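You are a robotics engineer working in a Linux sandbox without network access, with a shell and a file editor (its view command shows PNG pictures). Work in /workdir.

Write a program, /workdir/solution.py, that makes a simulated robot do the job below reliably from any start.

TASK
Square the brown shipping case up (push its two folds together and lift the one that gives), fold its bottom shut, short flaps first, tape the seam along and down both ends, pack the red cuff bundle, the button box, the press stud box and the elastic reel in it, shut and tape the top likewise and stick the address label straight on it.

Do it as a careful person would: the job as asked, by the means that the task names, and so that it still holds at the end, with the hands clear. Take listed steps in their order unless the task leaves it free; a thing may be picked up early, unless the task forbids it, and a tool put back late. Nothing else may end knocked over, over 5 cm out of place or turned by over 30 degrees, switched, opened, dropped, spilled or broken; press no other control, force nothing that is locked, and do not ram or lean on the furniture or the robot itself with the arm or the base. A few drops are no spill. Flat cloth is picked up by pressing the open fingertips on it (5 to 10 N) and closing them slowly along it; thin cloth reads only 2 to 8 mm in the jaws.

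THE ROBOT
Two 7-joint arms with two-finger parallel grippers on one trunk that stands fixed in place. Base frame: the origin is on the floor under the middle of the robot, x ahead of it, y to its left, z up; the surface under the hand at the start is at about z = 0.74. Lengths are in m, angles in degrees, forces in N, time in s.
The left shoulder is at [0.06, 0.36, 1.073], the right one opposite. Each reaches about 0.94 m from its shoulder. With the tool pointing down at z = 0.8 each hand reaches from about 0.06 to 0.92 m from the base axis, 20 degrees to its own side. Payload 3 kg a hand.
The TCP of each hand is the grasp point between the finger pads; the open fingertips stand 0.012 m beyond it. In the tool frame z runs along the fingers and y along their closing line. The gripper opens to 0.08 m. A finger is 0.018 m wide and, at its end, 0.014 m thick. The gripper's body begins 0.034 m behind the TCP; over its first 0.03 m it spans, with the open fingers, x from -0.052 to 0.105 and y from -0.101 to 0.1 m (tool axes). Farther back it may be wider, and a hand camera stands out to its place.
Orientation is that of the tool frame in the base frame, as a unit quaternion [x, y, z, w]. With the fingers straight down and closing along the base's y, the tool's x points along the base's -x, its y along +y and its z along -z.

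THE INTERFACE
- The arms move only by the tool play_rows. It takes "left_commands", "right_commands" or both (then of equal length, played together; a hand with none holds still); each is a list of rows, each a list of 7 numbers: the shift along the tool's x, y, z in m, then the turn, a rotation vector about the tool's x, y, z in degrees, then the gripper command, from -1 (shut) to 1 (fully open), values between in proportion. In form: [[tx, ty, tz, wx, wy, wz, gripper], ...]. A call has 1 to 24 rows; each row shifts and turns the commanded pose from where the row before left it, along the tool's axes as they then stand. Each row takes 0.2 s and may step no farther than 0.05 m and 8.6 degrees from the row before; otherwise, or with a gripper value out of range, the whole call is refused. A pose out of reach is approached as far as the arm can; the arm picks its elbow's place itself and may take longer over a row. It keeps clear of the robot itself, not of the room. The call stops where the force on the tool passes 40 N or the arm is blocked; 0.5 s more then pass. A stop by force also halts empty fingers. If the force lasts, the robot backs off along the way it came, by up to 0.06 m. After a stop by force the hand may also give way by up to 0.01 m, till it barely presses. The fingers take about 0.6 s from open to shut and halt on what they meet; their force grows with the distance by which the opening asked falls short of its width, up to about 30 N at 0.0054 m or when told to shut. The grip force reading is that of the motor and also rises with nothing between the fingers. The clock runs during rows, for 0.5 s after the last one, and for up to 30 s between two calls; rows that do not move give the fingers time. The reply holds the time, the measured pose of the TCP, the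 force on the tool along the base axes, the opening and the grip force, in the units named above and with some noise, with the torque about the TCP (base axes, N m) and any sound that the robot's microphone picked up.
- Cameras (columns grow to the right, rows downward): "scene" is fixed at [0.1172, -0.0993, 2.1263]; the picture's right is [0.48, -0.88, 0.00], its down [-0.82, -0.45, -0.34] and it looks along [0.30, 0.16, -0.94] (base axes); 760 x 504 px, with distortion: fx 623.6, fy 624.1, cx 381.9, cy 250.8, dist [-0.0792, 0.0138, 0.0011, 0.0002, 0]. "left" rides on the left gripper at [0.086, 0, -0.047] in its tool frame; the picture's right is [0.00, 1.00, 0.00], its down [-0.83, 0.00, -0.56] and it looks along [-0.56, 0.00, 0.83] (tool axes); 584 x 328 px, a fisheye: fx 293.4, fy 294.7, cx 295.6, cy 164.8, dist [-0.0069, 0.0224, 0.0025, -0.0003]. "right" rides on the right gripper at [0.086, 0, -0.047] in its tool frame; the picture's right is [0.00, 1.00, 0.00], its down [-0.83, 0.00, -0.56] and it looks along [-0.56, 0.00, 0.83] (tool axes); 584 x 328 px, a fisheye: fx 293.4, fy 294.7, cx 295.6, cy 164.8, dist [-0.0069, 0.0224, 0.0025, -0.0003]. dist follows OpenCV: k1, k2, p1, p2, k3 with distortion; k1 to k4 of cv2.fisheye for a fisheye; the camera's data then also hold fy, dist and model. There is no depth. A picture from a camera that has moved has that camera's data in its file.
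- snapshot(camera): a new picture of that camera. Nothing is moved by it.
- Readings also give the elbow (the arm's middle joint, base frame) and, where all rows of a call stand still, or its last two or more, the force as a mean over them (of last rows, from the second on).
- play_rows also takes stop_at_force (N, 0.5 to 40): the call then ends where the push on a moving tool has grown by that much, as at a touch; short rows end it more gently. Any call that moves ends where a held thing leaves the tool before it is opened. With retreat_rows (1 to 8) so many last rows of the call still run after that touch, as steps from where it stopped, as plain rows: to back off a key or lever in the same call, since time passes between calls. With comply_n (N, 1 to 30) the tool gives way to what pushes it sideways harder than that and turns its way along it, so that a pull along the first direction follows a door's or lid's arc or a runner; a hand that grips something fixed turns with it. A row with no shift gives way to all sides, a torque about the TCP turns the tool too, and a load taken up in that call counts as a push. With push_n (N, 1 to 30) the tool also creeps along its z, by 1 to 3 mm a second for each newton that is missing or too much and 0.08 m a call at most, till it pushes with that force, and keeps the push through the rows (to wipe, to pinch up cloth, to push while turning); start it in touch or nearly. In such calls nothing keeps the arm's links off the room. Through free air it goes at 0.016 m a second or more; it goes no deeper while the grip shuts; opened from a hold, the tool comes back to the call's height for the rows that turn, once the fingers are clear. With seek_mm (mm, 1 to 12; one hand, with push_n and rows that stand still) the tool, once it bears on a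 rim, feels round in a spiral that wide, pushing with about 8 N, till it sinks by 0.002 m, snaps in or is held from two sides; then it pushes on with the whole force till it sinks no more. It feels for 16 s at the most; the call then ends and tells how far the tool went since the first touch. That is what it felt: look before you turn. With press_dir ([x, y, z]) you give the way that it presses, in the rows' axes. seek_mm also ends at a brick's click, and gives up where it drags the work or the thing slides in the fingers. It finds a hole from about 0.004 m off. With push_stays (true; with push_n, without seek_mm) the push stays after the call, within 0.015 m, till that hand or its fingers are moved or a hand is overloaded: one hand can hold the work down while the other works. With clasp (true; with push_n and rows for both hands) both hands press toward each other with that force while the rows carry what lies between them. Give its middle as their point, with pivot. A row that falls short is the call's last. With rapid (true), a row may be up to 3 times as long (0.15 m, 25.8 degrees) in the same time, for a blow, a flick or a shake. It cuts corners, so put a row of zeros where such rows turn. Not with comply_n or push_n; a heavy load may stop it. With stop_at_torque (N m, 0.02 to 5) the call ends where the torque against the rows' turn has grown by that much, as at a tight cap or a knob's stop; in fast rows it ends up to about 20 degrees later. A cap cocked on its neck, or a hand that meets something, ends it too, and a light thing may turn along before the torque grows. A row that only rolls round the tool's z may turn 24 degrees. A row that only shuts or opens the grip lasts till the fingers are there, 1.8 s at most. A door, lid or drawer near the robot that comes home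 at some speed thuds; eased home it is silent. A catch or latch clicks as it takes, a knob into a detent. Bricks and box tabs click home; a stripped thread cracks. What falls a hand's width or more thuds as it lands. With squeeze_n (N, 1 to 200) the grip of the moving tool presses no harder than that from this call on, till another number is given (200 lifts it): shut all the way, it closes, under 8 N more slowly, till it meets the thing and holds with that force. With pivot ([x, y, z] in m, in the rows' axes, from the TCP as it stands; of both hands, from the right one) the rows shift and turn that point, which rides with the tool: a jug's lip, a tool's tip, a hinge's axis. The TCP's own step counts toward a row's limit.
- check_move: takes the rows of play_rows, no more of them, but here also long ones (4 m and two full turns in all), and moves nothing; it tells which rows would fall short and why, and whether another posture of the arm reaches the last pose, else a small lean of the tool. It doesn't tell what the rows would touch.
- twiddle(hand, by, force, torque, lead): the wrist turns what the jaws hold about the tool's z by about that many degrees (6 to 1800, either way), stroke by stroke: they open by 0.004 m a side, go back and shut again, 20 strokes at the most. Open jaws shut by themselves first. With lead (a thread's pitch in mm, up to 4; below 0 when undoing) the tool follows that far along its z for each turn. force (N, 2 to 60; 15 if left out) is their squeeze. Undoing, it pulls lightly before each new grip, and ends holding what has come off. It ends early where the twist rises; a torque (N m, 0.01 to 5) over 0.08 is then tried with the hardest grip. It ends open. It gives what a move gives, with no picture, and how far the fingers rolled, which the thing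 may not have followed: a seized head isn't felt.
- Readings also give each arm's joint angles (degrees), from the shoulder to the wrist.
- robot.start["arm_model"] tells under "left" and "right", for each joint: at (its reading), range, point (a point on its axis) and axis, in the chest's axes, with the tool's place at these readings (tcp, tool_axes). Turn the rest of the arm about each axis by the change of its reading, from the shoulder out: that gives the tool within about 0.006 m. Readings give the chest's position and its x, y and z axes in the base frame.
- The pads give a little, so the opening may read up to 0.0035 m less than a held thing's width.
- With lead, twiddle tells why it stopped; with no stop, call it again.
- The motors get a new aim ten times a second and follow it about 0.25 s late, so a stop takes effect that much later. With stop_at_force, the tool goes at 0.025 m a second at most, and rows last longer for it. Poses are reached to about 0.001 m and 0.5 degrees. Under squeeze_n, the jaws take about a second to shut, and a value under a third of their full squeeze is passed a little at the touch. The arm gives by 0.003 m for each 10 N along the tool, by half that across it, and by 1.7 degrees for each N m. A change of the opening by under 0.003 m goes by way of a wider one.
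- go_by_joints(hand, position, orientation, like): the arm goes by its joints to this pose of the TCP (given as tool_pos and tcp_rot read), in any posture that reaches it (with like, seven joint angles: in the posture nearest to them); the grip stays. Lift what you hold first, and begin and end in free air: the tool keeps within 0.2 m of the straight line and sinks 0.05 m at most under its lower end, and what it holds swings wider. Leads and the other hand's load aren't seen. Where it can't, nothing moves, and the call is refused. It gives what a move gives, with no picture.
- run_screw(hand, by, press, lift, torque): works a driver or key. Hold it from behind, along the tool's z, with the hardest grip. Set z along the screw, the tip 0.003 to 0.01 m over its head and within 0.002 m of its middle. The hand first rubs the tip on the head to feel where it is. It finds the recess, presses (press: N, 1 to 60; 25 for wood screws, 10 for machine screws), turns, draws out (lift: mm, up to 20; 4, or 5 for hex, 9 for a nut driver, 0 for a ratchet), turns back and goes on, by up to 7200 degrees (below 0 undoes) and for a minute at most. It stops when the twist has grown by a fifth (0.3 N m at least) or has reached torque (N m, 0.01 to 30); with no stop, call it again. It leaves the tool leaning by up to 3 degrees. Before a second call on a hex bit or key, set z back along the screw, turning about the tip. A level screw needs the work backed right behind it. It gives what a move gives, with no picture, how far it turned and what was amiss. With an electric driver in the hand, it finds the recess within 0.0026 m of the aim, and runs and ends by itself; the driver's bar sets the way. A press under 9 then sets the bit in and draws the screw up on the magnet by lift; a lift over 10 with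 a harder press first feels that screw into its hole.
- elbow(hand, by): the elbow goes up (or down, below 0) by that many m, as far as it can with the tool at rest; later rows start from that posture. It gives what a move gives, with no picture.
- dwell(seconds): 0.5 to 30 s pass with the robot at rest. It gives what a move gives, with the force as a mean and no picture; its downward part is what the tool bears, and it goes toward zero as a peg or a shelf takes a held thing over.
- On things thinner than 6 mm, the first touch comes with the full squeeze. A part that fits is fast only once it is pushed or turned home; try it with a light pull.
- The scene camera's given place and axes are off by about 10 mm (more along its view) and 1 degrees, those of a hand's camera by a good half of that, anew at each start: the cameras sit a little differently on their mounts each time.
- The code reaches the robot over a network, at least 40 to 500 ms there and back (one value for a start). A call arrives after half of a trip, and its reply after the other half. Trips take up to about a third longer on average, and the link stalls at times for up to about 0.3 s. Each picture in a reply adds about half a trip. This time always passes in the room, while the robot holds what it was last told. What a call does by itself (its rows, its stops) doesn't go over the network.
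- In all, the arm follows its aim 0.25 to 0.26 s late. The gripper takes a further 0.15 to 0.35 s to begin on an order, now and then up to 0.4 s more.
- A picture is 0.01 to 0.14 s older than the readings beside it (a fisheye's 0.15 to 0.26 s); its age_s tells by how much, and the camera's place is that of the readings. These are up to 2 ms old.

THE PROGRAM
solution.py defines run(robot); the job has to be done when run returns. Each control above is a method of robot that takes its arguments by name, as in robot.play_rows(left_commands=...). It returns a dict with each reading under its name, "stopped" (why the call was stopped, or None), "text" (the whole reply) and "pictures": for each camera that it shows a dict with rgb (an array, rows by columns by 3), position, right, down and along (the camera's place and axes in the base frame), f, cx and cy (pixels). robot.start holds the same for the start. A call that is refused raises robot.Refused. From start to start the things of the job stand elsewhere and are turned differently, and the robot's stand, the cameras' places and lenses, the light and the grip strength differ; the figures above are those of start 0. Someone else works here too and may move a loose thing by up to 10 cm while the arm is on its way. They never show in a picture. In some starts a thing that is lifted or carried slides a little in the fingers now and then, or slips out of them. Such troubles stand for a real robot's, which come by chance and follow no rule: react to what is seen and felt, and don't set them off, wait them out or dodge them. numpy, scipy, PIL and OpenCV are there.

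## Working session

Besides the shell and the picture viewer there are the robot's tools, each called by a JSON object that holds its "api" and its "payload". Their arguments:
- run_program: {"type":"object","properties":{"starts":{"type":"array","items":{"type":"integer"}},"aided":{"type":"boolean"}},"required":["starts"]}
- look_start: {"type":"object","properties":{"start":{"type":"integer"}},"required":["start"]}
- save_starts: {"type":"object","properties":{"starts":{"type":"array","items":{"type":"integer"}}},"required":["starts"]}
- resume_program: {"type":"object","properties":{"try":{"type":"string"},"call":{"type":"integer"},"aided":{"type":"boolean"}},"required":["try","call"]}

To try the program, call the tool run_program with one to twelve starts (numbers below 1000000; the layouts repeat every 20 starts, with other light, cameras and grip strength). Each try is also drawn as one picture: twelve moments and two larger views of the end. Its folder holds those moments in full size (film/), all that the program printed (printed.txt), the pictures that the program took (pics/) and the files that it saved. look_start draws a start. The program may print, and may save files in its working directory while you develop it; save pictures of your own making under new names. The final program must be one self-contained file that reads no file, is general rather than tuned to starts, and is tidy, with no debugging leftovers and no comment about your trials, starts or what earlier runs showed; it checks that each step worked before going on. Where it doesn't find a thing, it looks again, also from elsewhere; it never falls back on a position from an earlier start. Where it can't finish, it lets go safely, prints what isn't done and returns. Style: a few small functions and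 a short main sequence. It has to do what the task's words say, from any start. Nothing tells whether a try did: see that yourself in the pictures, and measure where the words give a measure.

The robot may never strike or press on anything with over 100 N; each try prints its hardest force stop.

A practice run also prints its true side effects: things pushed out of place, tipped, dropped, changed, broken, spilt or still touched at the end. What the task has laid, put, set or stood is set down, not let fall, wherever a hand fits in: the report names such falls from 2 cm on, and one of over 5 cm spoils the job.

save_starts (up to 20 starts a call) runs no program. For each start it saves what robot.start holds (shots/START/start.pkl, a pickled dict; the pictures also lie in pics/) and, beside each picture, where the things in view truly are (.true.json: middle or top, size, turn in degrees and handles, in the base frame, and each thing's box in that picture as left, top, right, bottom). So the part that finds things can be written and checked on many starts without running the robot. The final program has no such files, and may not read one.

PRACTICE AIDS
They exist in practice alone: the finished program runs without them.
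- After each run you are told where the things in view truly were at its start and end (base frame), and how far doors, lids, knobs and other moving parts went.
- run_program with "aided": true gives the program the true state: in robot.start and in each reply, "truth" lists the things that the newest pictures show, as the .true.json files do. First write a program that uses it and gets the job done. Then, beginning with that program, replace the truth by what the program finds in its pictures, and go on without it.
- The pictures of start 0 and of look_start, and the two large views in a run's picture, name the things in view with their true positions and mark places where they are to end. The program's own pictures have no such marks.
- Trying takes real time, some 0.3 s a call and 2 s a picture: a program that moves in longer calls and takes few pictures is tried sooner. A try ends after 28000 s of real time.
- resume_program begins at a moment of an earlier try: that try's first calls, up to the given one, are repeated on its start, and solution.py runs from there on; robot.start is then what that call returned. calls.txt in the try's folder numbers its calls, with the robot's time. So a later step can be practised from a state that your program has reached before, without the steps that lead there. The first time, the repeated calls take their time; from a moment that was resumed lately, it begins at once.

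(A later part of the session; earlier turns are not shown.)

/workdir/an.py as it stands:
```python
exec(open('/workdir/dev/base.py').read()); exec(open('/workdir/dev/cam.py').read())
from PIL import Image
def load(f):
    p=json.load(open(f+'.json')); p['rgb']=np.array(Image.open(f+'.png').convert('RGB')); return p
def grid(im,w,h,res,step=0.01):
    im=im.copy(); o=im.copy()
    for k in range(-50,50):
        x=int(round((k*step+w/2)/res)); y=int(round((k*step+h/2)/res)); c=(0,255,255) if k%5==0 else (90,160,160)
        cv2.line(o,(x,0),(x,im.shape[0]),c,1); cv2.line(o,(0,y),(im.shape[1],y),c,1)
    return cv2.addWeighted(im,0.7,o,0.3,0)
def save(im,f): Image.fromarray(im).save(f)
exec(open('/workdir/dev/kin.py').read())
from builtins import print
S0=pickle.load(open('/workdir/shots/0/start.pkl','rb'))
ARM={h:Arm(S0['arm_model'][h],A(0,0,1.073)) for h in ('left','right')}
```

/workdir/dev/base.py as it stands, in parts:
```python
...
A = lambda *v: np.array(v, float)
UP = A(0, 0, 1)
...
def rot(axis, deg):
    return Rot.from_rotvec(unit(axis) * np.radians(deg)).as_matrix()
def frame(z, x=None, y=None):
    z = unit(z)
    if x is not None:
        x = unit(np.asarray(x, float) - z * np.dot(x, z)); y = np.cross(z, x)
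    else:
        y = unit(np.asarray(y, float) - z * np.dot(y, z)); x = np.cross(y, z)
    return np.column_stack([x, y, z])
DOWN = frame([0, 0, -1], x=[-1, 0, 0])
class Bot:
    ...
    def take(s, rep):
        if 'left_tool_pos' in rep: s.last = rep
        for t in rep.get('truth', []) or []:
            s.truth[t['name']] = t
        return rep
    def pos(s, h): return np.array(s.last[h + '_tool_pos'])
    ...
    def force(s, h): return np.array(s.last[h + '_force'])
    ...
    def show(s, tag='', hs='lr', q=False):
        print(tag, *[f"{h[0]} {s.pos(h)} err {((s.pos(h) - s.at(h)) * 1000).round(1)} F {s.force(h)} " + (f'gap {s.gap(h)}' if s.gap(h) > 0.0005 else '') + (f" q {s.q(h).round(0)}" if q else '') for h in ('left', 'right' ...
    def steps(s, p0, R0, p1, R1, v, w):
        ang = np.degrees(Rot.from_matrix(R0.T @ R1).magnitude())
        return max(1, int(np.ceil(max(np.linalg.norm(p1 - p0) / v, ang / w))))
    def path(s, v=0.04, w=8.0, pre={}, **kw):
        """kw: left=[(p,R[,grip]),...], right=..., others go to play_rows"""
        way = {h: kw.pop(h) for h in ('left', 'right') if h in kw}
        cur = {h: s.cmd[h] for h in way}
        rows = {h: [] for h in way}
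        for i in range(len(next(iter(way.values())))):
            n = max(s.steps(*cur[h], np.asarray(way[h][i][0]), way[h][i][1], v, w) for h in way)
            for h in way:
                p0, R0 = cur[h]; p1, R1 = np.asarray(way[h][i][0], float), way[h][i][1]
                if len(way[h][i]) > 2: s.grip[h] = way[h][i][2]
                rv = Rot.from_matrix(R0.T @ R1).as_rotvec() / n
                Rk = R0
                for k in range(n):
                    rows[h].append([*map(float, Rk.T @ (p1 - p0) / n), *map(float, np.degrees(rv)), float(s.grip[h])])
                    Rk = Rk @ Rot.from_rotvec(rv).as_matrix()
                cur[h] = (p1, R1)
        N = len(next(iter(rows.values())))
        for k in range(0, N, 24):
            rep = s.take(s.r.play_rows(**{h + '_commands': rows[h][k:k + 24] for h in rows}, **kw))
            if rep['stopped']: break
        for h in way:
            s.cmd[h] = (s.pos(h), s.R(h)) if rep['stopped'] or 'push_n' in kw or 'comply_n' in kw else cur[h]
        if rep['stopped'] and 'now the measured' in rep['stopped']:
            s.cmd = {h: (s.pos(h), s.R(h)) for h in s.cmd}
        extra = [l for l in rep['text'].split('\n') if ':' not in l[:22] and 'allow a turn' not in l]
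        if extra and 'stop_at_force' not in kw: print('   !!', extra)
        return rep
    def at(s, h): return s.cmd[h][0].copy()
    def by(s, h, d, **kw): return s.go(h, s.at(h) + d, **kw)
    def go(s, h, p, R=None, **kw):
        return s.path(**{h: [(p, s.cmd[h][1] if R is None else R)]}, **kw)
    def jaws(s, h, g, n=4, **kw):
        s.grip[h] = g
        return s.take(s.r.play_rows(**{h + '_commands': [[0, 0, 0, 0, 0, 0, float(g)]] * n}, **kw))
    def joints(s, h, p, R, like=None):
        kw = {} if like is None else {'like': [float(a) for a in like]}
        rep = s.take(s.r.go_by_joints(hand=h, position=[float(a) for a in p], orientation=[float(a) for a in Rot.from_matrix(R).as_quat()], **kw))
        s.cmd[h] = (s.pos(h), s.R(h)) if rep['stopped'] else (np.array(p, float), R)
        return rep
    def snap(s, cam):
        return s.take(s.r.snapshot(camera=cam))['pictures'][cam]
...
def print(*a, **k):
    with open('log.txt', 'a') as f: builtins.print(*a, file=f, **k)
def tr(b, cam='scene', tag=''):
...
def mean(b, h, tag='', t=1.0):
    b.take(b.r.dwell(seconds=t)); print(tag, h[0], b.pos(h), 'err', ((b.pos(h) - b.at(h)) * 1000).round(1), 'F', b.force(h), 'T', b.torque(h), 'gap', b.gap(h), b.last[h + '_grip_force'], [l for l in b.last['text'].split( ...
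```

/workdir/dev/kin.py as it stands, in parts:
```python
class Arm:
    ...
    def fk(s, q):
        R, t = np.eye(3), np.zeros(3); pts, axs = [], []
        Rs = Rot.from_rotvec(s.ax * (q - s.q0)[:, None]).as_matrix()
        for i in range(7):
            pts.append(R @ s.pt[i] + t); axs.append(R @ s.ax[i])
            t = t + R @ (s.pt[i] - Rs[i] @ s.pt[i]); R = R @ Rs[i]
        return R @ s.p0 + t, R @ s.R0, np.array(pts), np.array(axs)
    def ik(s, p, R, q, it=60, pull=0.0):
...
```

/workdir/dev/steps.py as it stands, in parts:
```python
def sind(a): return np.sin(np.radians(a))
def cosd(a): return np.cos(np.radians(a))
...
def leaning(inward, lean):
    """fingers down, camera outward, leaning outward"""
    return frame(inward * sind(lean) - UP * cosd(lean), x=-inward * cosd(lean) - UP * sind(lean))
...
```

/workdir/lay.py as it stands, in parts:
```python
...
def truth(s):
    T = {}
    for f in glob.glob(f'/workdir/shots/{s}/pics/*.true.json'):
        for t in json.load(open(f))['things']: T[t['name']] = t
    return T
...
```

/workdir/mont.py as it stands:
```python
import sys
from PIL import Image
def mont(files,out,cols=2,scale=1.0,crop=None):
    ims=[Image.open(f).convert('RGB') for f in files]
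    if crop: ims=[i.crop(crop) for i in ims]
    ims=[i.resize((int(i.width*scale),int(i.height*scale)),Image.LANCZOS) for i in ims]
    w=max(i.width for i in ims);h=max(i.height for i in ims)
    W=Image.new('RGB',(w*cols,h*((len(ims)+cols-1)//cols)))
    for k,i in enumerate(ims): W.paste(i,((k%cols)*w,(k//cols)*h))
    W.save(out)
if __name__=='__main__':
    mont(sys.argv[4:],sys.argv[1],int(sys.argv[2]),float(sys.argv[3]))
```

```bash
cd /workdir && cat > dev/ik.py <<'E'
SHOULDER = {'left': A(.06, .36, 1.073), 'right': A(.06, -.36, 1.073)}
LIMITS = np.radians([[-164, 164], [-99, 99], [-164, 164], [6, 174], [-164, 164], [-33, 179], [-209, 119]])
def postures(h, p, R, n=90):
    """All joint postures that give the pose, sampled over the last joint."""
    turn = lambda axis, q: Rot.from_euler(axis, q[:, None])
    sign = 1 if h == 'right' else -1
    upper, fore = A(.0825, 0, .316), A(-.0825, 0, .384)
    q7 = np.linspace(*LIMITS[6], n)
    R6 = Rot.from_matrix(R) * turn('z', -sign * q7)
    wrist = p + R6.apply(A(.088, 0, -.207)) - SHOULDER[h]
    bend = ((wrist ** 2).sum(1) - upper @ upper - fore @ fore) / (2 * np.linalg.norm(upper) * np.linalg.norm(fore))
    q4 = np.arccos(np.clip(bend, -1, 1)) + np.arctan2(.0825, .316) + np.arctan2(.0825, .384)
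    m = -turn('y', -q4).apply(upper) - fore
    k = R6.inv().apply(-wrist)
    side = (m ** 2).sum(1) - m[:, 2] ** 2 - k[:, 1] ** 2
    out = []
    for s in (1, -1):
        x = s * np.sqrt(np.maximum(side, 0))
        q6 = (np.arctan2(x, m[:, 2]) - np.arctan2(k[:, 0], k[:, 2]) + 1.8) % (2 * np.pi) - 1.8
        q5 = (np.arctan2(m[:, 1], m[:, 0]) - np.arctan2(k[:, 1], x) + np.pi) % (2 * np.pi) - np.pi
        M = (R6 * (turn('y', q4) * turn('z', q5) * turn('y', q6)).inv()).as_matrix()
        f = np.where(M[:, 0, 2] < 0, -1, 1)
        q1, q2, q3 = np.arctan2(f * M[:, 1, 2], f * M[:, 0, 2]), f * np.arccos(np.clip(M[:, 2, 2], -1, 1)), np.arctan2(f * M[:, 2, 1], -f * M[:, 2, 0])
        out.append(np.c_[sign * q1, q2, sign * q3, q4, sign * q5, q6, q7][(side > 0) & (abs(bend) < 1)])
    return np.vstack(out)
def margin(Q):
    return np.degrees(np.minimum(Q - LIMITS[:, 0], LIMITS[:, 1] - Q).min(-1))
def between(a, b, v, w):
    r = Rot.from_matrix(a[1].T @ b[1]).as_rotvec()
    n = max(1, int(np.ceil(max(np.linalg.norm(a[0] - b[0]) / v, np.degrees(np.linalg.norm(r)) / w))))
    return [(a[0] + (b[0] - a[0]) * k / n, a[1] @ Rot.from_rotvec(r * k / n).as_matrix()) for k in range(1, n + 1)]
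def best_postures(h, way):
    """The postures along a way that stay farthest from the joint limits, and that margin in degrees."""
    way = [way[0]] + [P for a, b in zip(way, way[1:]) for P in between(a, b, .03, 8)]
    Qs = [postures(h, *P[:2]) for P in way]
    if not all(len(Q) for Q in Qs): return -99, None
    worth = lambda Q: np.minimum(margin(Q), 30) - 6 * np.abs(Q[:, 2])
    value, links = worth(Qs[-1]), []
    for Q, nxt in zip(Qs[-2::-1], Qs[:0:-1]):
        jump = np.abs(Q[:, None] - nxt[None])[..., [1, 3, 4, 5, 6]].max(2)
        V = np.where(jump < .45, value - .2 * jump, -99)
        links.append(V.argmax(1)); value = np.minimum(V.max(1), worth(Q))
    i = value.argmax(); best = value[i]; track = [Qs[0][i]]
    for Q, link in zip(Qs[1:], links[::-1]):
        i = link[i]; track.append(Q[i])
    track = np.array(track)
    return (margin(track).min() if best > -90 else -99), track
E
cat > /tmp/a.py <<'E'
exec(open('/workdir/an.py').read()); exec(open('/workdir/dev/ik.py').read()); exec(open('/workdir/dev/steps.py').read())
import time
rng=np.random.default_rng(0)
for h in ('left','right'):
  for k in range(3):
    q=LIMITS.mean(1)+(rng.random(7)-.5)*(LIMITS[:,1]-LIMITS[:,0])*.6
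    p,R,_,_=ARM[h].fk(q); t=time.time(); Q=postures(h,p,R); t=time.time()-t
    print(h,len(Q),round(t,4),max(np.linalg.norm(ARM[h].fk(x)[0]-p)+np.abs(ARM[h].fk(x)[1]-R).max() for x in Q), np.abs(Q-q).max(1).min())
# flap pushes
for yaw in (-20,-45,-60,-80):
  u=rot(UP,yaw)@A(1,0,0); v=np.cross(UP,u); s=f'{yaw}'
  for P in (A(.45,0,.74),A(.55,-.2,.74),A(.55,.1,.74),A(.68,-.05,.74)):
    s+=' |'
    for cam in (1,-1):
      for h,o in (('left',-u),('right',u)):
        R=leaning(-o,65)@rot(UP,0 if cam>0 else 180)
        m,Q=best_postures(h,[(P+o*.16+UP*.24,R),(P+o*.09+UP*.24,R),(P+o*.09+UP*.1,R)]); s+=f' {m:4.0f}'
  print(s)
E
python /tmp/a.py
```

```text
left 24 0.0023 0.00032947821982707963 0.10973291555934361
left 92 0.0016 0.00029315805276708813 0.21305794995328753
left 40 0.0018 0.0003565769932118429 0.04007762781852975
right 180 0.0017 0.000299805079289907 0.03669939986168008
right 36 0.0018 0.00030272469449494027 0.15454630965360516
right 180 0.0017 0.0002783906952622618 0.004881503603392123
-20 |   17   42   17   42 |   26  -99   38  -99 |   -1  -99   -1  -99 |   11  -99   11  -99
-45 |  -12   59  -12   59 |   -8   47   -8   47 |   15   39   14   39 |    7  -99    7  -99
-60 |   11   51   12   51 |    6   56    6   56 |   14   51   14   51 |   35   27   34   28
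-80 |   13   33   13   33 |   42   52   42   53 |   31   55   31   55 |   55   50   55   50
```

```bash
cd /workdir && python - <<'E'
s=open('dev/base.py').read()
s=s.replace("""    def snap(s, cam):""","""    def swing(s, h, way):
        m, Q = best_postures(h, way); print('   swing', h[0], round(m), None if Q is None else np.degrees(Q[0]).round())
        return s.joints(h, *way[0][:2], like=None if Q is None else np.degrees(Q[0]))
    def snap(s, cam):""")
s=s.replace("""        if extra and 'stop_at_force' not in kw: print('   !!', extra)""","""        if extra and 'stop_at_force' not in kw:
            print('   !!', extra)
            if any('reach' in l for l in extra):
                for h in way: s.cmd[h] = (s.pos(h), s.R(h))""")
open('dev/base.py','w').write(s)
E
cat > dev/e7.py <<'E'
def run(robot):
    b = Bot(robot)
    b.go('left', A(0.5, 0.4, 1.1), DOWN)
    P = A(0.58, 0.0, 0.74); u = rot(UP, -78) @ A(1, 0, 0); v = np.cross(UP, u)
    z = b.at('right')[2]; R = frame(-UP, x=u)
    g = P + v * 0.0768 - u * 0.04; g[2] = z
    b.path(right=[(b.at('right') + UP * 0.02, b.cmd['right'][1]), (g + UP * 0.02, R), (g, R)], v=0.02, w=4); mean(b, 'right', 'set'); tr(b)
    B = P + v * 0.075 - u * 0.11
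    def tip(a, off=0):
        w = -(u * cosd(a) + v * sind(a)); m = -u * sind(a) + v * cosd(a)
        return B + w * 0.125 + m * (0.0215 + off) + UP * 0.16, leaning(rot(UP, max(0, a - 90) * 0.8 + 5) @ u, 60)
    b.grip['left'] = -1
    p, R = tip(15, 0.015)
    b.path(left=[(p - u * 0.07 + UP * 0.1, R), (p - u * 0.07, R), (p, R)], v=0.03); b.show('pusher', q=True)
    a0 = 15
    for a in (90, 112, 85):
        b.path(left=[tip(x) for x in np.linspace(a0, a, 8)], v=0.01); a0 = a; mean(b, 'left', a, 2); tr(b)
    b.by('left', -u * 0.06); tr(b)
    b.jaws('right', -0.3); b.by('right', UP * 0.08); tr(b)
    for t in b.truth.values():
        if 'case' in t['name']: print({k: t[k] for k in t if k not in ('box', 'handles', 'moves', 'shut_open')})
    def push(i, z): return dict(left=[(P - u * (0.1135 - i) + UP * (0.173 + z), leaning(u, 65))], right=[(P + u * (0.1135 - i) + UP * (0.173 + z), leaning(-u, 65))])
    b.grip['right'] = -1
    b.path(**push(-0.05, 0.16)); b.path(**push(-0.03, 0.06)); tr(b)
    for i, z in ((-.012, .06), (-.007, .06), (0, .06), (.01, .06), (.018, .05), (.018, .035), (.018, .022), (.018, .012), (.018, .005), (.018, 0), (.018, .02), (.018, .04), (.018, 0.06), (-0.03, 0.06)):
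        b.path(**push(i, z), v=0.004); b.take(b.r.dwell(seconds=1)); tr(b, tag=f"{i} {z} F {b.force('left') @ u:.1f} {b.force('left')[2]} | {b.force('right') @ u:.1f} {b.force('right')[2]} {b.last['stopped']}")
E
cat dev/base.py dev/ik.py dev/steps.py dev/e7.py > solution.py
```

```text
(no output)
```

{"api": "resume_program", "payload": {"try": "runs/014_start15", "call": 29, "aided": true}}

```text
start 15: the program ran to its end; ended at 148 s after 64 calls; force stops 2, the hardest at 46 N; side effects: none; picture: runs/017_start15/film.png
truly, at the start (base frame, m): brown shipping case middle [0.522, 0.045, 0.742], turned -101.0 degrees; red cuff bundle middle [0.52, 0.424, 0.762], turned 75.0 degrees; brown shipping case inside top [0.478, 0.053, 0.818], turned -101.0 degrees; button box middle [0.642, 0.388, 0.762], turned 159.0 degrees; press stud box middle [0.666, 0.469, 0.764], turned 167.0 degrees; elastic reel middle [0.537, 0.509, 0.766], turned 73.0 degrees; address label middle [0.853, -0.194, 0.815], turned -78.0 degrees; brown shipping case back bottom flap middle [0.407, -0.086, 0.751], turned to 0.0 degrees (shut 90.0, open 0.0); brown shipping case right bottom flap middle [0.404, -0.121, 0.744], turned to -0.0 degrees (shut 90.0, open 0.0); brown shipping case back wall middle [0.494, -0.102, 0.751], turned to 178.0 degrees (shut 90.0, open 0.0); brown shipping case right wall middle [0.487, -0.137, 0.744], turned to 2.0 degrees (shut 90.0, open 0.0); brown shipping case front bottom flap middle [0.435, 0.062, 0.742], turned to 0.0 degrees (shut 90.0, open 0.0); brown shipping case left bottom flap middle [0.445, 0.095, 0.748], turned to 0.0 degrees (shut 90.0, open 0.0); brown shipping case left wall middle [0.529, 0.08,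 0.748], turned to 2.0 degrees (shut 90.0, open 0.0); brown shipping case back top flap middle [0.581, -0.119, 0.751], turned to 0.0 degrees (shut 90.0, open 0.0); grey trims tray middle [0.587, 0.448, 0.748], turned 73.0 degrees
truly, at the end (base frame, m): brown shipping case middle [0.501, -0.011, 0.866], turned -76.0 degrees; red cuff bundle middle [0.52, 0.424, 0.762], turned 75.0 degrees; button box middle [0.642, 0.388, 0.762], turned 159.0 degrees; address label middle [0.853, -0.194, 0.815], turned -78.0 degrees; brown shipping case right bottom flap middle [0.597, -0.071, 0.93], turned to 64.3 degrees (shut 90.0, open 0.0); brown shipping case left bottom flap middle [0.556, 0.076, 0.922], turned to 76.6 degrees (shut 90.0, open 0.0); brown shipping case left wall middle [0.549, 0.112, 0.866], turned to 87.1 degrees (shut 90.0, open 0.0); brown shipping case right wall middle [0.604, -0.105, 0.866], turned to 87.1 degrees (shut 90.0, open 0.0); brown shipping case back bottom flap middle [0.653, 0.019, 0.955], turned to -1.4 degrees (shut 90.0, open 0.0); brown shipping case front bottom flap middle [0.5, -0.012, 0.955], turned to -1.4 degrees (shut 90.0, open 0.0); brown shipping case back wall middle [0.652, 0.019, 0.866], turned to 92.9 degrees (shut 90.0, open 0.0); brown shipping case left top flap middle [0.549, 0.113, 0.782], turned to -1.2 degrees (shut 90.0, open 0.0); brown shipping case right top flap middle [0.603, -0.104, 0.782], turned to 0.7 degrees (shut 90.0, open 0.0); brown shipping case front top flap middle [0.502, -0.011, 0.778], turned to 1.5 degrees (shut 90.0, open 0.0); brown shipping case back top flap middle [0.651, 0.019, 0.778], turned to 0.1 degrees (shut 90.0, open 0.0); red tape gun middle [0.606, -0.364, 0.769], turned 27.0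 degrees
truly, parts that move: brown shipping case back bottom flap turns from 90 (shut) to 0 (open) degrees: 0 at the start, -9.6 to 0.2 on the way, -1.4 at the end; brown shipping case right bottom flap turns from 90 (shut) to 0 (open) degrees: -0 at the start, -0.3 to 114.3 on the way, 64.3 at the end; brown shipping case back wall turns from 90 (shut) to 0 (open) degrees: 178 at the start, 69 to 178 on the way, 92.9 at the end; brown shipping case right wall turns from 90 (shut) to 0 (open) degrees: 2 at the start, 2 to 111 on the way, 87.1 at the end; brown shipping case front bottom flap turns from 90 (shut) to 0 (open) degrees: 0 at the start, -11.1 to 0 on the way, -1.4 at the end; brown shipping case left bottom flap turns from 90 (shut) to 0 (open) degrees: 0 at the start, 0 to 112.6 on the way, 76.6 at the end; brown shipping case left wall turns from 90 (shut) to 0 (open) degrees: 2 at the start, 2 to 111 on the way, 87.1 at the end; brown shipping case back top flap turns from 90 (shut) to 0 (open) degrees: 0 at the start, -0.4 to 2 on the way, 0.1 at the end
```

```bash
cd /workdir && ./lg 1 260
```

```text
set r [0.647  0.0554 0.9794] err [0.2 0.3 0.3] F [1.3 0.1 0.1] T [-0.11 -0.05 -0.02] gap 0.0033 23.4 []
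  case [0.579, 0.152, 0.868] yaw -78.0 tilt 90; baw=163.7
pusher l [0.6073 0.2522 0.9003] err [1.  1.1 0.3] F [ 0.   0.6 -0.6]  q [  17.   20.  -20.  129.   89.   62. -142.] r [0.6469 0.0555 0.9794] err [0.1 0.4 0.3] F [-0.5 -0.6 -0.8] gap 0.0033 q [ 13.  39.  30.  80. -20.  66. -56.] 
90 l [0.5056 0.1195 0.8994] err [ 1.8  1.3 -0.6] F [1.  2.3 0.1] T [-0.01  0.05  0.02] gap 0.0 17.2 []
  case [0.506, -0.013, 0.867] yaw -73.0 tilt 90; lw=85.6
112 l [0.515  0.0726 0.9001] err [0.2 1.5 0.1] F [-1.   2.3  0.4] T [ 0.   -0.02  0.01] gap 0.0 17.8 []
  case [0.527, -0.065, 0.867] yaw -77.0 tilt 90; lw=111
85 l [0.5032 0.1295 0.8995] err [-0.6  0.2 -0.5] F [0.1 0.7 0.4] T [ 0.    0.   -0.02] gap 0.0 17.2 []
  case [0.503, -0.002, 0.867] yaw -78.0 tilt 90; lw=86.3
  case [0.502, 0.032, 0.867] yaw -78.0 tilt 90; lw=73.2
  case [0.502, 0.033, 0.866] yaw -78.0 tilt 90; lw=72.8
{'name': 'brown shipping case', 'centre': [0.502, 0.033, 0.866], 'size': [0.22, 0.101, 0.004], 'yaw': -78.0, 'tilt': 90, 'foot_top_z': [0.816, 0.917]}
{'name': 'brown shipping case inside', 'top': [0.577, 0.049, 0.911], 'size': [0.208, 0.138], 'yaw': -78.0}
{'name': 'brown shipping case left wall', 'centre': [0.556, 0.136, 0.866], 'axis': [0.0, 0.0, 1.0], 'pivot': [0.63, 0.127, 0.866], 'now': 72.8}
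{'name': 'brown shipping case left bottom flap', 'centre': [0.556, 0.136, 0.951], 'axis': [1.0, -0.09, 0.0], 'pivot': [0.556, 0.136, 0.913], 'now': 0.0}
{'name': 'brown shipping case back bottom flap', 'centre': [0.655, 0.02, 0.955], 'axis': [0.21, -0.98, 0.0], 'pivot': [0.655, 0.02, 0.917], 'now': -0.4}
{'name': 'brown shipping case left top flap', 'centre': [0.556, 0.137, 0.782], 'axis': [-1.0, 0.09, 0.0], 'pivot': [0.556, 0.136, 0.82], 'now': -1.3}
{'name': 'brown shipping case front bottom flap', 'centre': [0.502, 0.033, 0.955], 'axis': [-0.21, 0.98, 0.0], 'pivot': [0.502, 0.033, 0.917], 'now': -0.0}
{'name': 'brown shipping case right bottom flap', 'centre': [0.601, -0.083, 0.951], 'axis': [-1.0, 0.09, 0.0], 'pivot': [0.601, -0.083, 0.913], 'now': -0.3}
{'name': 'brown shipping case back wall', 'centre': [0.655, 0.02, 0.866], 'axis': [0.0, 0.0, 1.0], 'pivot': [0.676, -0.088, 0.866], 'now': 107.2}
{'name': 'brown shipping case front top flap', 'centre': [0.503, 0.033, 0.778], 'axis': [0.21, -0.98, 0.0], 'pivot': [0.502, 0.033, 0.816], 'now': 1.0}
{'name': 'brown shipping case right wall', 'centre': [0.601, -0.083, 0.866], 'axis': [0.0, 0.0, 1.0], 'pivot': [0.526, -0.075, 0.866], 'now': 72.8}
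{'name': 'brown shipping case back top flap', 'centre': [0.655, 0.02, 0.778], 'axis': [-0.21, 0.98, 0.0], 'pivot': [0.655, 0.02, 0.816], 'now': -0.4}
{'name': 'brown shipping case right top flap', 'centre': [0.601, -0.083, 0.782], 'axis': [1.0, -0.09, 0.0], 'pivot': [0.601, -0.083, 0.82], 'now': 0.8}
   !! ['stopped in row 3 (left hand): the force on the tool passed its limit at 40 N (the readings are from after the stop); the commanded pose is now the measured one']
  case [0.5, 0.027, 0.866] yaw -77.0 tilt 90; lbof=9.8 rw=69.1
-0.012 0.06 F -0.0 0.4 | -0.9 1.0 None  case [0.5, 0.016, 0.866] yaw -76.0 tilt 90; lbof=11.5 lw=68.2 fbof=-2
-0.007 0.06 F -2.4 -1.1 | 1.9 -1.2 None  case [0.5, 0.013, 0.867] yaw -76.0 tilt 90; lbof=12.5 rbof=5.9 rw=68.7 fbof=-2.3
0 0.06 F -3.8 0.0 | 1.9 0.4 None  case [0.5, 0.005, 0.867] yaw -76.0 tilt 90; rbof=9.1 lbof=18.9 lw=76.7 fbof=-2
0.01 0.06 F -4.6 -0.2 | 4.2 -0.8 None  case [0.5, -0.003, 0.868] yaw -76.0 tilt 89; rbof=17 lbof=25.5 rw=82.8
0.018 0.05 F -4.6 3.2 | 3.0 8.2 None  case [0.499, -0.005, 0.866] yaw -77.0 tilt 90; rbof=27.6 lbof=35.7 rw=83.2 fbof=-1.9
0.018 0.035 F 0.9 10.4 | 2.2 11.9 None  case [0.499, -0.005, 0.866] yaw -77.0 tilt 90; rbof=38.9 lbof=48.2 rw=83.2 fbof=-4.1 babof=-2.4
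0.018 0.022 F 0.4 18.8 | 0.7 19.9 None  case [0.5, -0.005, 0.866] yaw -77.0 tilt 90; lbof=60 rbof=56 rw=83.3 fbof=-7.4 babof=-6.1
0.018 0.012 F 3.5 29.1 | 0.3 34.5 None  case [0.5, -0.005, 0.866] yaw -77.0 tilt 90; lbof=67.8 rbof=65.2 rw=83.4 fbof=-11.1 babof=-9.6 batf=1.7
   !! ['stopped in row 2 (right hand): the force on the tool passed its limit at 46 N (the readings are from after the stop); the commanded pose is now the measured one']
0.018 0.005 F -2.0 4.5 | 2.4 5.7 None  case [0.503, -0.011, 0.866] yaw -76.0 tilt 90; lbof=68.3 rbof=66.2 rw=86.6 babof=-1.6 fbof=-1.9 batf=1.9
0.018 0 F 2.5 11.7 | -0.2 23.6 None  case [0.501, -0.012, 0.866] yaw -76.0 tilt 90; lbof=112.6 rbof=114.3 rw=87.4 ftf=1.6
0.018 0.02 F -0.6 2.3 | 0.5 2.4 None  case [0.501, -0.012, 0.866] yaw -76.0 tilt 90; lbof=83.3 rbof=82.8 rw=87.4 ftf=1.6
0.018 0.04 F 0.1 0.5 | -0.8 -0.1 None  case [0.501, -0.011, 0.866] yaw -76.0 tilt 90; rbof=64.3 lbof=76.6 rw=87.1
0.018 0.06 F -0.2 -0.2 | -0.1 0.0 None  case [0.501, -0.011, 0.866] yaw -76.0 tilt 90; rbof=64.3 lbof=76.6 rw=87.1
-0.03 0.06 F 0.3 -0.5 | 0.4 -0.1 None  case [0.501, -0.011, 0.866] yaw -76.0 tilt 90; rbof=64.3 lbof=76.6 lw=87.1
```

```bash
cd /workdir && ls runs/017_start15/pics | grep png | tr '\n' ' '; python - <<'E'
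from mont import mont
import glob
f=sorted(glob.glob('runs/017_start15/pics/*scene.png'))[-14:]
mont([f[i] for i in (0,4,6,7,9,13)],'v/a.png',3,2.0,(250,150,510,400))
E
```

```text
040_scene.png 045_scene.png 050_scene.png 054_scene.png 058_scene.png 060_scene.png 063_scene.png 066_scene.png 069_scene.png 072_scene.png 075_scene.png 078_scene.png 081_scene.png 084_scene.png 087_scene.png 090_scene.png 093_scene.png 096_scene.png 099_scene.png 102_scene.png 105_scene.png 108_scene.png 
```

View /workdir/v/a.png

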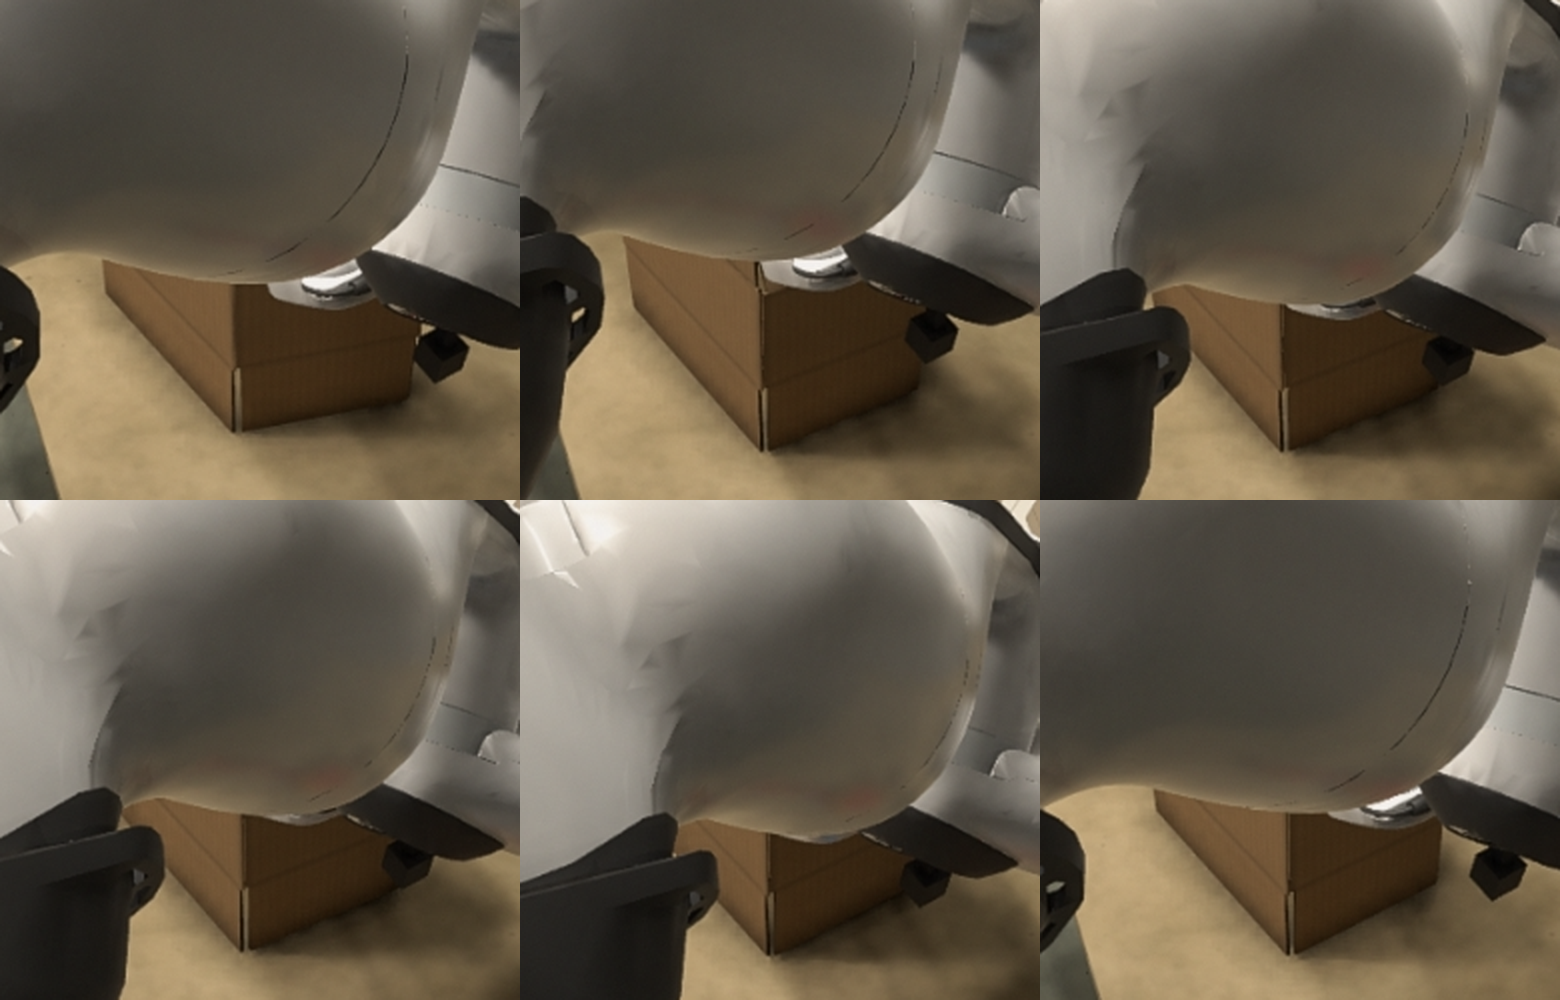

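```bash
cd /workdir
cat >> dev/steps.py <<'E'
def touch(R, point, n):
    """TCP that puts the fingertip's nearest edge on the plane (point, n)"""
    c = min((R @ A(x, 0, .012) for x in (-.009, .009)), key=lambda c: c @ n)
    return point - R @ A(0, 0, .012) - n * ((c - R @ A(0, 0, .012)) @ n), R
def long_way(P, o, a, r, off=0, lean=35, zh=.1765):
    d = UP * cosd(a) - o * sind(a); n = o * cosd(a) + UP * sind(a)
    return touch(leaning(-o, lean), P + o * .07675 + UP * zh + d * r + n * (.00175 + off), n)
E
cat > dev/e8.py <<'E'
def run(robot):
    b = Bot(robot)
    b.path(left=[(b.at('left') + A(0, .05, .12), b.cmd['left'][1])], right=[(b.at('right') + A(0, -.05, .12), b.cmd['right'][1])])
    b.swing('left', [(A(.5, .42, 1.12), DOWN)])
    P = A(.5765, .0035, .74); u = rot(UP, -76) @ A(1, 0, 0); v = np.cross(UP, u)
    P2 = A(.58, .03, .74); u2 = rot(UP, -10) @ A(1, 0, 0); v2 = np.cross(UP, u2)
    R = frame(-UP, x=u); R2 = frame(-UP, x=u2); g = P + v * .078 + UP * .238; g2 = P2 + v2 * .078 + UP * .238
    b.jaws('right', 0)
    b.swing('right', [(g + UP * .1, R), (g, R), (g2, R2)])
    b.go('right', g, v=.02); b.jaws('right', -1, 6)
    b.path(right=[(g + UP * .01, R), (g2 + UP * .01, R2), (g2, R2)], v=.02, w=4); b.jaws('right', 0); b.by('right', UP * .12); tr(b)
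    P, u, v = P2, u2, v2
    side = dict(left=v, right=-v); b.grip = dict(left=1, right=1)
    for h in ('right', 'left'):
        W = [long_way(P, side[h], 0, .06, .03), long_way(P, side[h], 90, .045)]
        b.swing(h, [(W[0][0] + UP * .12 + side[h] * .03, W[0][1])] + W)
    b.path(**{h: [long_way(P, o, 0, .06, .03), long_way(P, o, 0, .06, .004)] for h, o in side.items()}, v=.03)
    a0 = 0
    for a in (5, 10, 20, 30, 45, 60, 75, 85, 90, 93, 80, 60, 40, 20):
        b.path(**{h: [long_way(P, o, x, .06 - .015 * x / 90) for x in np.linspace(a0, a, 4)[1:]] for h, o in side.items()}, v=.004); a0 = a
        st = b.last['stopped']; b.take(b.r.dwell(seconds=1))
        tr(b, tag=f"{a} F {b.force('left') @ v:.1f} {b.force('left')[2]} | {b.force('right') @ v:.1f} {b.force('right')[2]} {st}")
    b.path(**{h: [(b.at(h) + UP * .1 + o * .2, b.cmd[h][1])] for h, o in side.items()}); tr(b)
E
cat dev/base.py dev/ik.py dev/steps.py dev/e8.py > solution.py; tail -1 runs/017_start15/calls.txt
```

```text
93 148.0 s snapshot
```

{"api": "resume_program", "payload": {"try": "runs/017_start15", "call": 93, "aided": true}}

```text
start 15: the program ran to its end; ended at 232 s after 57 calls; force stops 13, the hardest at 48 N; side effects: none; picture: runs/018_start15/film.png
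truly, at the start (base frame, m): brown shipping case middle [0.522, 0.045, 0.742], turned -101.0 degrees; red cuff bundle middle [0.52, 0.424, 0.762], turned 75.0 degrees; brown shipping case inside top [0.478, 0.053, 0.818], turned -101.0 degrees; button box middle [0.642, 0.388, 0.762], turned 159.0 degrees; press stud box middle [0.666, 0.469, 0.764], turned 167.0 degrees; elastic reel middle [0.537, 0.509, 0.766], turned 73.0 degrees; address label middle [0.853, -0.194, 0.815], turned -78.0 degrees; brown shipping case back bottom flap middle [0.407, -0.086, 0.751], turned to 0.0 degrees (shut 90.0, open 0.0); brown shipping case right bottom flap middle [0.404, -0.121, 0.744], turned to -0.0 degrees (shut 90.0, open 0.0); brown shipping case back wall middle [0.494, -0.102, 0.751], turned to 178.0 degrees (shut 90.0, open 0.0); brown shipping case right wall middle [0.487, -0.137, 0.744], turned to 2.0 degrees (shut 90.0, open 0.0); brown shipping case front bottom flap middle [0.435, 0.062, 0.742], turned to 0.0 degrees (shut 90.0, open 0.0); brown shipping case left bottom flap middle [0.445, 0.095, 0.748], turned to 0.0 degrees (shut 90.0, open 0.0); brown shipping case left wall middle [0.529, 0.08, 0.748], turned to 2.0 degrees (shut 90.0, open 0.0); brown shipping case back top flap middle [0.581, -0.119, 0.751], turned to 0.0 degrees (shut 90.0, open 0.0); grey trims tray middle [0.587, 0.448, 0.748], turned 73.0 degrees
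truly, at the end (base frame, m): brown shipping case middle [0.569, -0.043, 0.866], turned -9.0 degrees; red cuff bundle middle [0.52, 0.424, 0.762], turned 75.0 degrees; brown shipping case inside top [0.582, 0.033, 0.911], turned -9.0 degrees; button box middle [0.642, 0.388, 0.762], turned 159.0 degrees; elastic reel middle [0.537, 0.509, 0.766], turned 73.0 degrees; address label middle [0.853, -0.194, 0.815], turned -78.0 degrees; brown shipping case front bottom flap middle [0.569, -0.042, 0.955], turned to 0.5 degrees (shut 90.0, open 0.0); brown shipping case back bottom flap middle [0.601, 0.108, 0.955], turned to 0.5 degrees (shut 90.0, open 0.0); red tape gun middle [0.606, -0.364, 0.769], turned 27.0 degrees; brown shipping case right bottom flap middle [0.662, 0.021, 0.93], turned to 64.1 degrees (shut 90.0, open 0.0); brown shipping case left bottom flap middle [0.508, 0.044, 0.931], turned to 62.7 degrees (shut 90.0, open 0.0); grey trims tray middle [0.587, 0.448, 0.748], turned 73.0 degrees; brown shipping case front top flap middle [0.569, -0.042, 0.778], turned to 0.9 degrees (shut 90.0, open 0.0); brown shipping case right wall middle [0.696, 0.014, 0.866], turned to 87.4 degrees (shut 90.0, open 0.0); brown shipping case left wall middle [0.475, 0.051, 0.866], turned to 87.4 degrees (shut 90.0, open 0.0); shipping case leaflet middle [0.911, 0.192, 0.873], turned -92.0 degrees
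truly, parts that move: brown shipping case back bottom flap turns from 90 (shut) to 0 (open) degrees: 0 at the start, -9.6 to 6.1 on the way, 0.5 at the end; brown shipping case right bottom flap turns from 90 (shut) to 0 (open) degrees: -0 at the start, -0.3 to 114.3 on the way, 64.1 at the end; brown shipping case back wall turns from 90 (shut) to 0 (open) degrees: 178 at the start, 69 to 178 on the way, 92.6 at the end; brown shipping case right wall turns from 90 (shut) to 0 (open) degrees: 2 at the start, 2 to 89.9 on the way, 87.4 at the end; brown shipping case front bottom flap turns from 90 (shut) to 0 (open) degrees: 0 at the start, -11.1 to 6.2 on the way, 0.5 at the end; brown shipping case left bottom flap turns from 90 (shut) to 0 (open) degrees: 0 at the start, 0 to 112.6 on the way, 62.7 at the end; brown shipping case left wall turns from 90 (shut) to 0 (open) degrees: 2 at the start, 2 to 111 on the way, 87.4 at the end; brown shipping case back top flap turns from 90 (shut) to 0 (open) degrees: 0 at the start, -0.4 to 1.8 on the way, 0.5 at the end
```

```bash
cd /workdir && ./lg 1 260; tail -1 runs/018_start15/calls.txt
```

```text
   swing l 42 [ -3. -20.  -5. 132.  -2.  67.  -6.]
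   swing r 66 [ 37.  29.  -6.  77.   3.  74. -73.]
  case [0.562, -0.042, 0.866] yaw -10.0 tilt 90; rbof=64.2 lbof=62.5 baw=92.9
   swing r 42 [ 41.  -9. -21. 129.  38.  47. -84.]
   swing l 54 [ -16.    4.   25.  112.   36.   69. -106.]
5 F 2.9 0.4 | -2.9 0.5 None  case [0.565, -0.046, 0.867] yaw -10.0 tilt 90; fbof=3.9 babof=4.1 baw=91 rbof=64.3 lbof=62.6
10 F 9.9 0.7 | -9.6 1.0 None  case [0.566, -0.045, 0.866] yaw -10.0 tilt 90; babof=5.9 fbof=5.7 baw=90.1 rbof=64.3 lbof=62.8
20 F 31.6 4.8 | -32.2 8.4 None  case [0.569, -0.044, 0.866] yaw -10.0 tilt 90; fbof=6.2 babof=6.1 baw=90.1 rbof=64.4 lbof=63.1 batf=1.8
   !! ['stopped in row 3 (right hand): the force on the tool passed its limit at 48 N (the readings are from after the stop); the commanded pose is now the measured one']
30 F 3.9 -1.1 | -4.3 0.7 stopped in row 3 (right hand): the force on the tool passed its limit at 48 N (the readings are from after the stop); the commanded pose is now the measured one  case [0.57, -0.044, 0.866] yaw -10.0 tilt 90; babof=5.8 fbof=5.8 baw=90.1
   !! ['stopped in row 6 (right hand): the force on the tool passed its limit at 43 N (the readings are from after the stop); the commanded pose is now the measured one']
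45 F 4.0 0.1 | -4.9 1.4 stopped in row 6 (right hand): the force on the tool passed its limit at 43 N (the readings are from after the stop); the commanded pose is now the measured one  case [0.571, -0.044, 0.866] yaw -10.0 tilt 90; babof=5.9 fbof=5.8 baw=90.1
   !! ['stopped in row 7 (right hand): the force on the tool passed its limit at 46 N (the readings are from after the stop); the commanded pose is now the measured one']
60 F 6.0 -0.2 | -5.5 0.6 stopped in row 7 (right hand): the force on the tool passed its limit at 46 N (the readings are from after the stop); the commanded pose is now the measured one  case [0.573, -0.043, 0.866] yaw -10.0 tilt 90; fbof=5.8 babof=5.9 baw=90.
   !! ['stopped in row 7 (right hand): the force on the tool passed its limit at 45 N (the readings are from after the stop); the commanded pose is now the measured one']
75 F 4.9 0.2 | -6.1 1.3 stopped in row 7 (right hand): the force on the tool passed its limit at 45 N (the readings are from after the stop); the commanded pose is now the measured one  case [0.574, -0.042, 0.866] yaw -10.0 tilt 90; fbof=5.9 babof=5.9 baw=90.1
   !! ['stopped in row 7 (right hand): the force on the tool passed its limit at 46 N (the readings are from after the stop); the commanded pose is now the measured one']
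85 F 6.2 0.8 | -5.6 1.4 stopped in row 7 (right hand): the force on the tool passed its limit at 46 N (the readings are from after the stop); the commanded pose is now the measured one  case [0.575, -0.042, 0.866] yaw -10.0 tilt 90; fbof=5.8 babof=5.8 baw=90.1
   !! ['stopped in row 7 (right hand): the force on the tool passed its limit at 44 N (the readings are from after the stop); the commanded pose is now the measured one']
90 F 6.5 0.2 | -7.6 1.6 stopped in row 7 (right hand): the force on the tool passed its limit at 44 N (the readings are from after the stop); the commanded pose is now the measured one  case [0.577, -0.041, 0.867] yaw -10.0 tilt 90; fbof=5.7 babof=5.9 baw=90.1
   !! ['stopped in row 7 (left hand): the force on the tool passed its limit at 43 N (the readings are from after the stop); the commanded pose is now the measured one']
93 F 7.0 1.8 | -6.1 2.6 stopped in row 7 (left hand): the force on the tool passed its limit at 43 N (the readings are from after the stop); the commanded pose is now the measured one  case [0.578, -0.042, 0.866] yaw -10.0 tilt 90; fbof=5.6 babof=5.9 baw=90.1 
   !! ['stopped in row 7 (right hand): the force on the tool passed its limit at 43 N (the readings are from after the stop); the commanded pose is now the measured one']
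80 F 6.8 1.3 | -6.5 1.8 stopped in row 7 (right hand): the force on the tool passed its limit at 43 N (the readings are from after the stop); the commanded pose is now the measured one  case [0.579, -0.041, 0.866] yaw -10.0 tilt 90; fbof=5.6 babof=5.8 baw=90.2
   !! ['stopped in row 7 (right hand): the force on the tool passed its limit at 46 N (the readings are from after the stop); the commanded pose is now the measured one']
60 F 7.1 1.1 | -7.0 2.9 stopped in row 7 (right hand): the force on the tool passed its limit at 46 N (the readings are from after the stop); the commanded pose is now the measured one  case [0.579, -0.041, 0.866] yaw -10.0 tilt 90; fbof=5.6 babof=5.9 baw=90.2
   !! ['stopped in row 7 (left hand): the force on the tool passed its limit at 45 N (the readings are from after the stop); the commanded pose is now the measured one']
40 F 7.7 1.0 | -7.7 1.9 stopped in row 7 (left hand): the force on the tool passed its limit at 45 N (the readings are from after the stop); the commanded pose is now the measured one  case [0.578, -0.042, 0.866] yaw -9.0 tilt 90; fbof=5.6 babof=5.9 baw=90.2 r
   !! ['stopped in row 7 (right hand): the force on the tool passed its limit at 46 N (the readings are from after the stop); the commanded pose is now the measured one']
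20 F 8.2 -0.4 | -7.7 0.0 stopped in row 7 (right hand): the force on the tool passed its limit at 46 N (the readings are from after the stop); the commanded pose is now the measured one  case [0.575, -0.042, 0.868] yaw -10.0 tilt 89; fbof=5.7 babof=5.9 baw=90.
  case [0.569, -0.043, 0.866] yaw -9.0 tilt 90; baw=92.6 rbof=64.1 lbof=62.7
150 232.2 s snapshot
```

```bash
cd /workdir
cat > dev/e9.py <<'E'
def run(robot):
    b = Bot(robot)
    P = A(.582, .033, .74); u = rot(UP, -9) @ A(1, 0, 0); v = np.cross(UP, u)
    side = dict(left=v, right=-v); b.grip = dict(left=-1, right=-1)
    def out(o, a, r=.058, off=0):
        d = UP * cosd(a) + o * sind(a); n = -o * cosd(a) + UP * sind(a)
        return touch(leaning(-o, 12), P + o * .07675 + UP * .1765 + d * r + n * (.00175 + off), n)
    b.path(**{h: [(out(o, 0, .16, .004)[0] + o * .05, out(o, 0)[1]), out(o, 0, .11, .006), out(o, 0, .058, .006)] for h, o in side.items()}, v=.02); b.show('in')
    a0 = 0
    for a in (5, 15, 30, 45, 60, 75, 90, 105, 80, 60, 30):
        b.path(**{h: [out(o, x) for x in np.linspace(a0, a, 4)[1:]] for h, o in side.items()}, v=.004); a0 = a
        st = b.last['stopped']; b.take(b.r.dwell(seconds=.5))
        tr(b, tag=f"{a} F {b.force('left') @ v:.1f} {b.force('left')[2]} | {b.force('right') @ v:.1f} {b.force('right')[2]} {st}")
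        if st or np.linalg.norm(b.force('left')) > 15: break
    b.path(**{h: [out(o, 0, .07, .006), out(o, 0, .14, .006)] for h, o in side.items()}, v=.02); tr(b)
    b.go('left', A(.5, .42, 1.12), DOWN)
    R = frame(-UP, x=-v); b.grip['right'] = 1
    c = P + v * .015
    b.go('right', c + UP * .28, R)
    for z in (.22, .2, .185, .17, .16, .15, .143):
        b.go('right', c + UP * z, v=.004); st = b.last['stopped']; b.take(b.r.dwell(seconds=.5))
        tr(b, tag=f"{z} F {b.force('right')} {st}")
        if st or np.linalg.norm(b.force('right')) > 22: break
    low = b.at('right')
    b.go('right', c + UP * .24, v=.01); tr(b)
    b.go('right', low, v=.01); tr(b); mean(b, 'right', 'held', 30); b.go('right', c + UP * .24, v=.01); tr(b); b.r.dwell(seconds=20); tr(b)
E
cat dev/base.py dev/ik.py dev/steps.py dev/e9.py > solution.py
```

```text
(no output)
```

{"api": "resume_program", "payload": {"try": "runs/018_start15", "call": 150, "aided": true}}

```text
start 15: the program ran to its end; ended at 345 s after 53 calls; force stops 11, the hardest at 48 N; side effects: none; picture: runs/019_start15/film.png
truly, at the start (base frame, m): brown shipping case middle [0.522, 0.045, 0.742], turned -101.0 degrees; red cuff bundle middle [0.52, 0.424, 0.762], turned 75.0 degrees; brown shipping case inside top [0.478, 0.053, 0.818], turned -101.0 degrees; button box middle [0.642, 0.388, 0.762], turned 159.0 degrees; press stud box middle [0.666, 0.469, 0.764], turned 167.0 degrees; elastic reel middle [0.537, 0.509, 0.766], turned 73.0 degrees; address label middle [0.853, -0.194, 0.815], turned -78.0 degrees; brown shipping case back bottom flap middle [0.407, -0.086, 0.751], turned to 0.0 degrees (shut 90.0, open 0.0); brown shipping case right bottom flap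 middle [0.404, -0.121, 0.744], turned to -0.0 degrees (shut 90.0, open 0.0); brown shipping case back wall middle [0.494, -0.102, 0.751], turned to 178.0 degrees (shut 90.0, open 0.0); brown shipping case right wall middle [0.487, -0.137, 0.744], turned to 2.0 degrees (shut 90.0, open 0.0); brown shipping case front bottom flap middle [0.435, 0.062, 0.742], turned to 0.0 degrees (shut 90.0, open 0.0); brown shipping case left bottom flap middle [0.445, 0.095, 0.748], turned to 0.0 degrees (shut 90.0, open 0.0); brown shipping case left wall middle [0.529, 0.08, 0.748], turned to 2.0 degrees (shut 90.0, open 0.0); brown shipping case back top flap middle [0.581, -0.119, 0.751], turned to 0.0 degrees (shut 90.0, open 0.0); grey trims tray middle [0.587, 0.448, 0.748], turned 73.0 degrees
truly, at the end (base frame, m): brown shipping case middle [0.565, -0.046, 0.866], turned -2.0 degrees; red cuff bundle middle [0.52, 0.424, 0.762], turned 75.0 degrees; brown shipping case inside top [0.568, 0.03, 0.911], turned -2.0 degrees; elastic reel middle [0.537, 0.509, 0.766], turned 73.0 degrees; address label middle [0.853, -0.194, 0.815], turned -78.0 degrees; brown shipping case left bottom flap middle [0.508, 0.022, 0.931], turned to 62.6 degrees (shut 90.0, open 0.0); brown shipping case right bottom flap middle [0.666, 0.032, 0.93], turned to 64.3 degrees (shut 90.0, open 0.0); brown shipping case back bottom flap middle [0.611, 0.132, 0.938], turned to -56.1 degrees (shut 90.0, open 0.0); brown shipping case back wall middle [0.609, 0.101, 0.866], turned to 104.9 degrees (shut 90.0, open 0.0); brown shipping case front bottom flap middle [0.564, -0.079, 0.937], turned to -58.9 degrees (shut 90.0, open 0.0); brown shipping case left wall middle [0.476, 0.032, 0.866], turned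 to 75.1 degrees (shut 90.0, open 0.0); brown shipping case right wall middle [0.699, 0.022, 0.866], turned to 75.1 degrees (shut 90.0, open 0.0); brown shipping case back top flap middle [0.609, 0.1, 0.778], turned to 1.3 degrees (shut 90.0, open 0.0); brown shipping case front top flap middle [0.565, -0.046, 0.778], turned to 0.1 degrees (shut 90.0, open 0.0); brown shipping case left top flap middle [0.475, 0.032, 0.782], turned to -1.1 degrees (shut 90.0, open 0.0); brown shipping case right top flap middle [0.699, 0.022, 0.782], turned to 0.6 degrees (shut 90.0, open 0.0)
truly, parts that move: brown shipping case back bottom flap turns from 90 (shut) to 0 (open) degrees: 0 at the start, -101.4 to 6.1 on the way, -56.1 at the end; brown shipping case right bottom flap turns from 90 (shut) to 0 (open) degrees: -0 at the start, -0 to 77.5 on the way, 64.3 at the end; brown shipping case back wall turns from 90 (shut) to 0 (open) degrees: 178 at the start, 90.1 to 178 on the way, 104.9 at the end; brown shipping case right wall turns from 90 (shut) to 0 (open) degrees: 2 at the start, 2 to 89.9 on the way, 75.1 at the end; brown shipping case front bottom flap turns from 90 (shut) to 0 (open) degrees: 0 at the start, -108.2 to 6.2 on the way, -58.9 at the end; brown shipping case left bottom flap turns from 90 (shut) to 0 (open) degrees: 0 at the start, 0 to 77.1 on the way, 62.6 at the end; brown shipping case left wall turns from 90 (shut) to 0 (open) degrees: 2 at the start, 2 to 89.9 on the way, 75.1 at the end; brown shipping case back top flap turns from 90 (shut) to 0 (open) degrees: 0 at the start, -0.2 to 6 on the way, 1.3 at the end
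```

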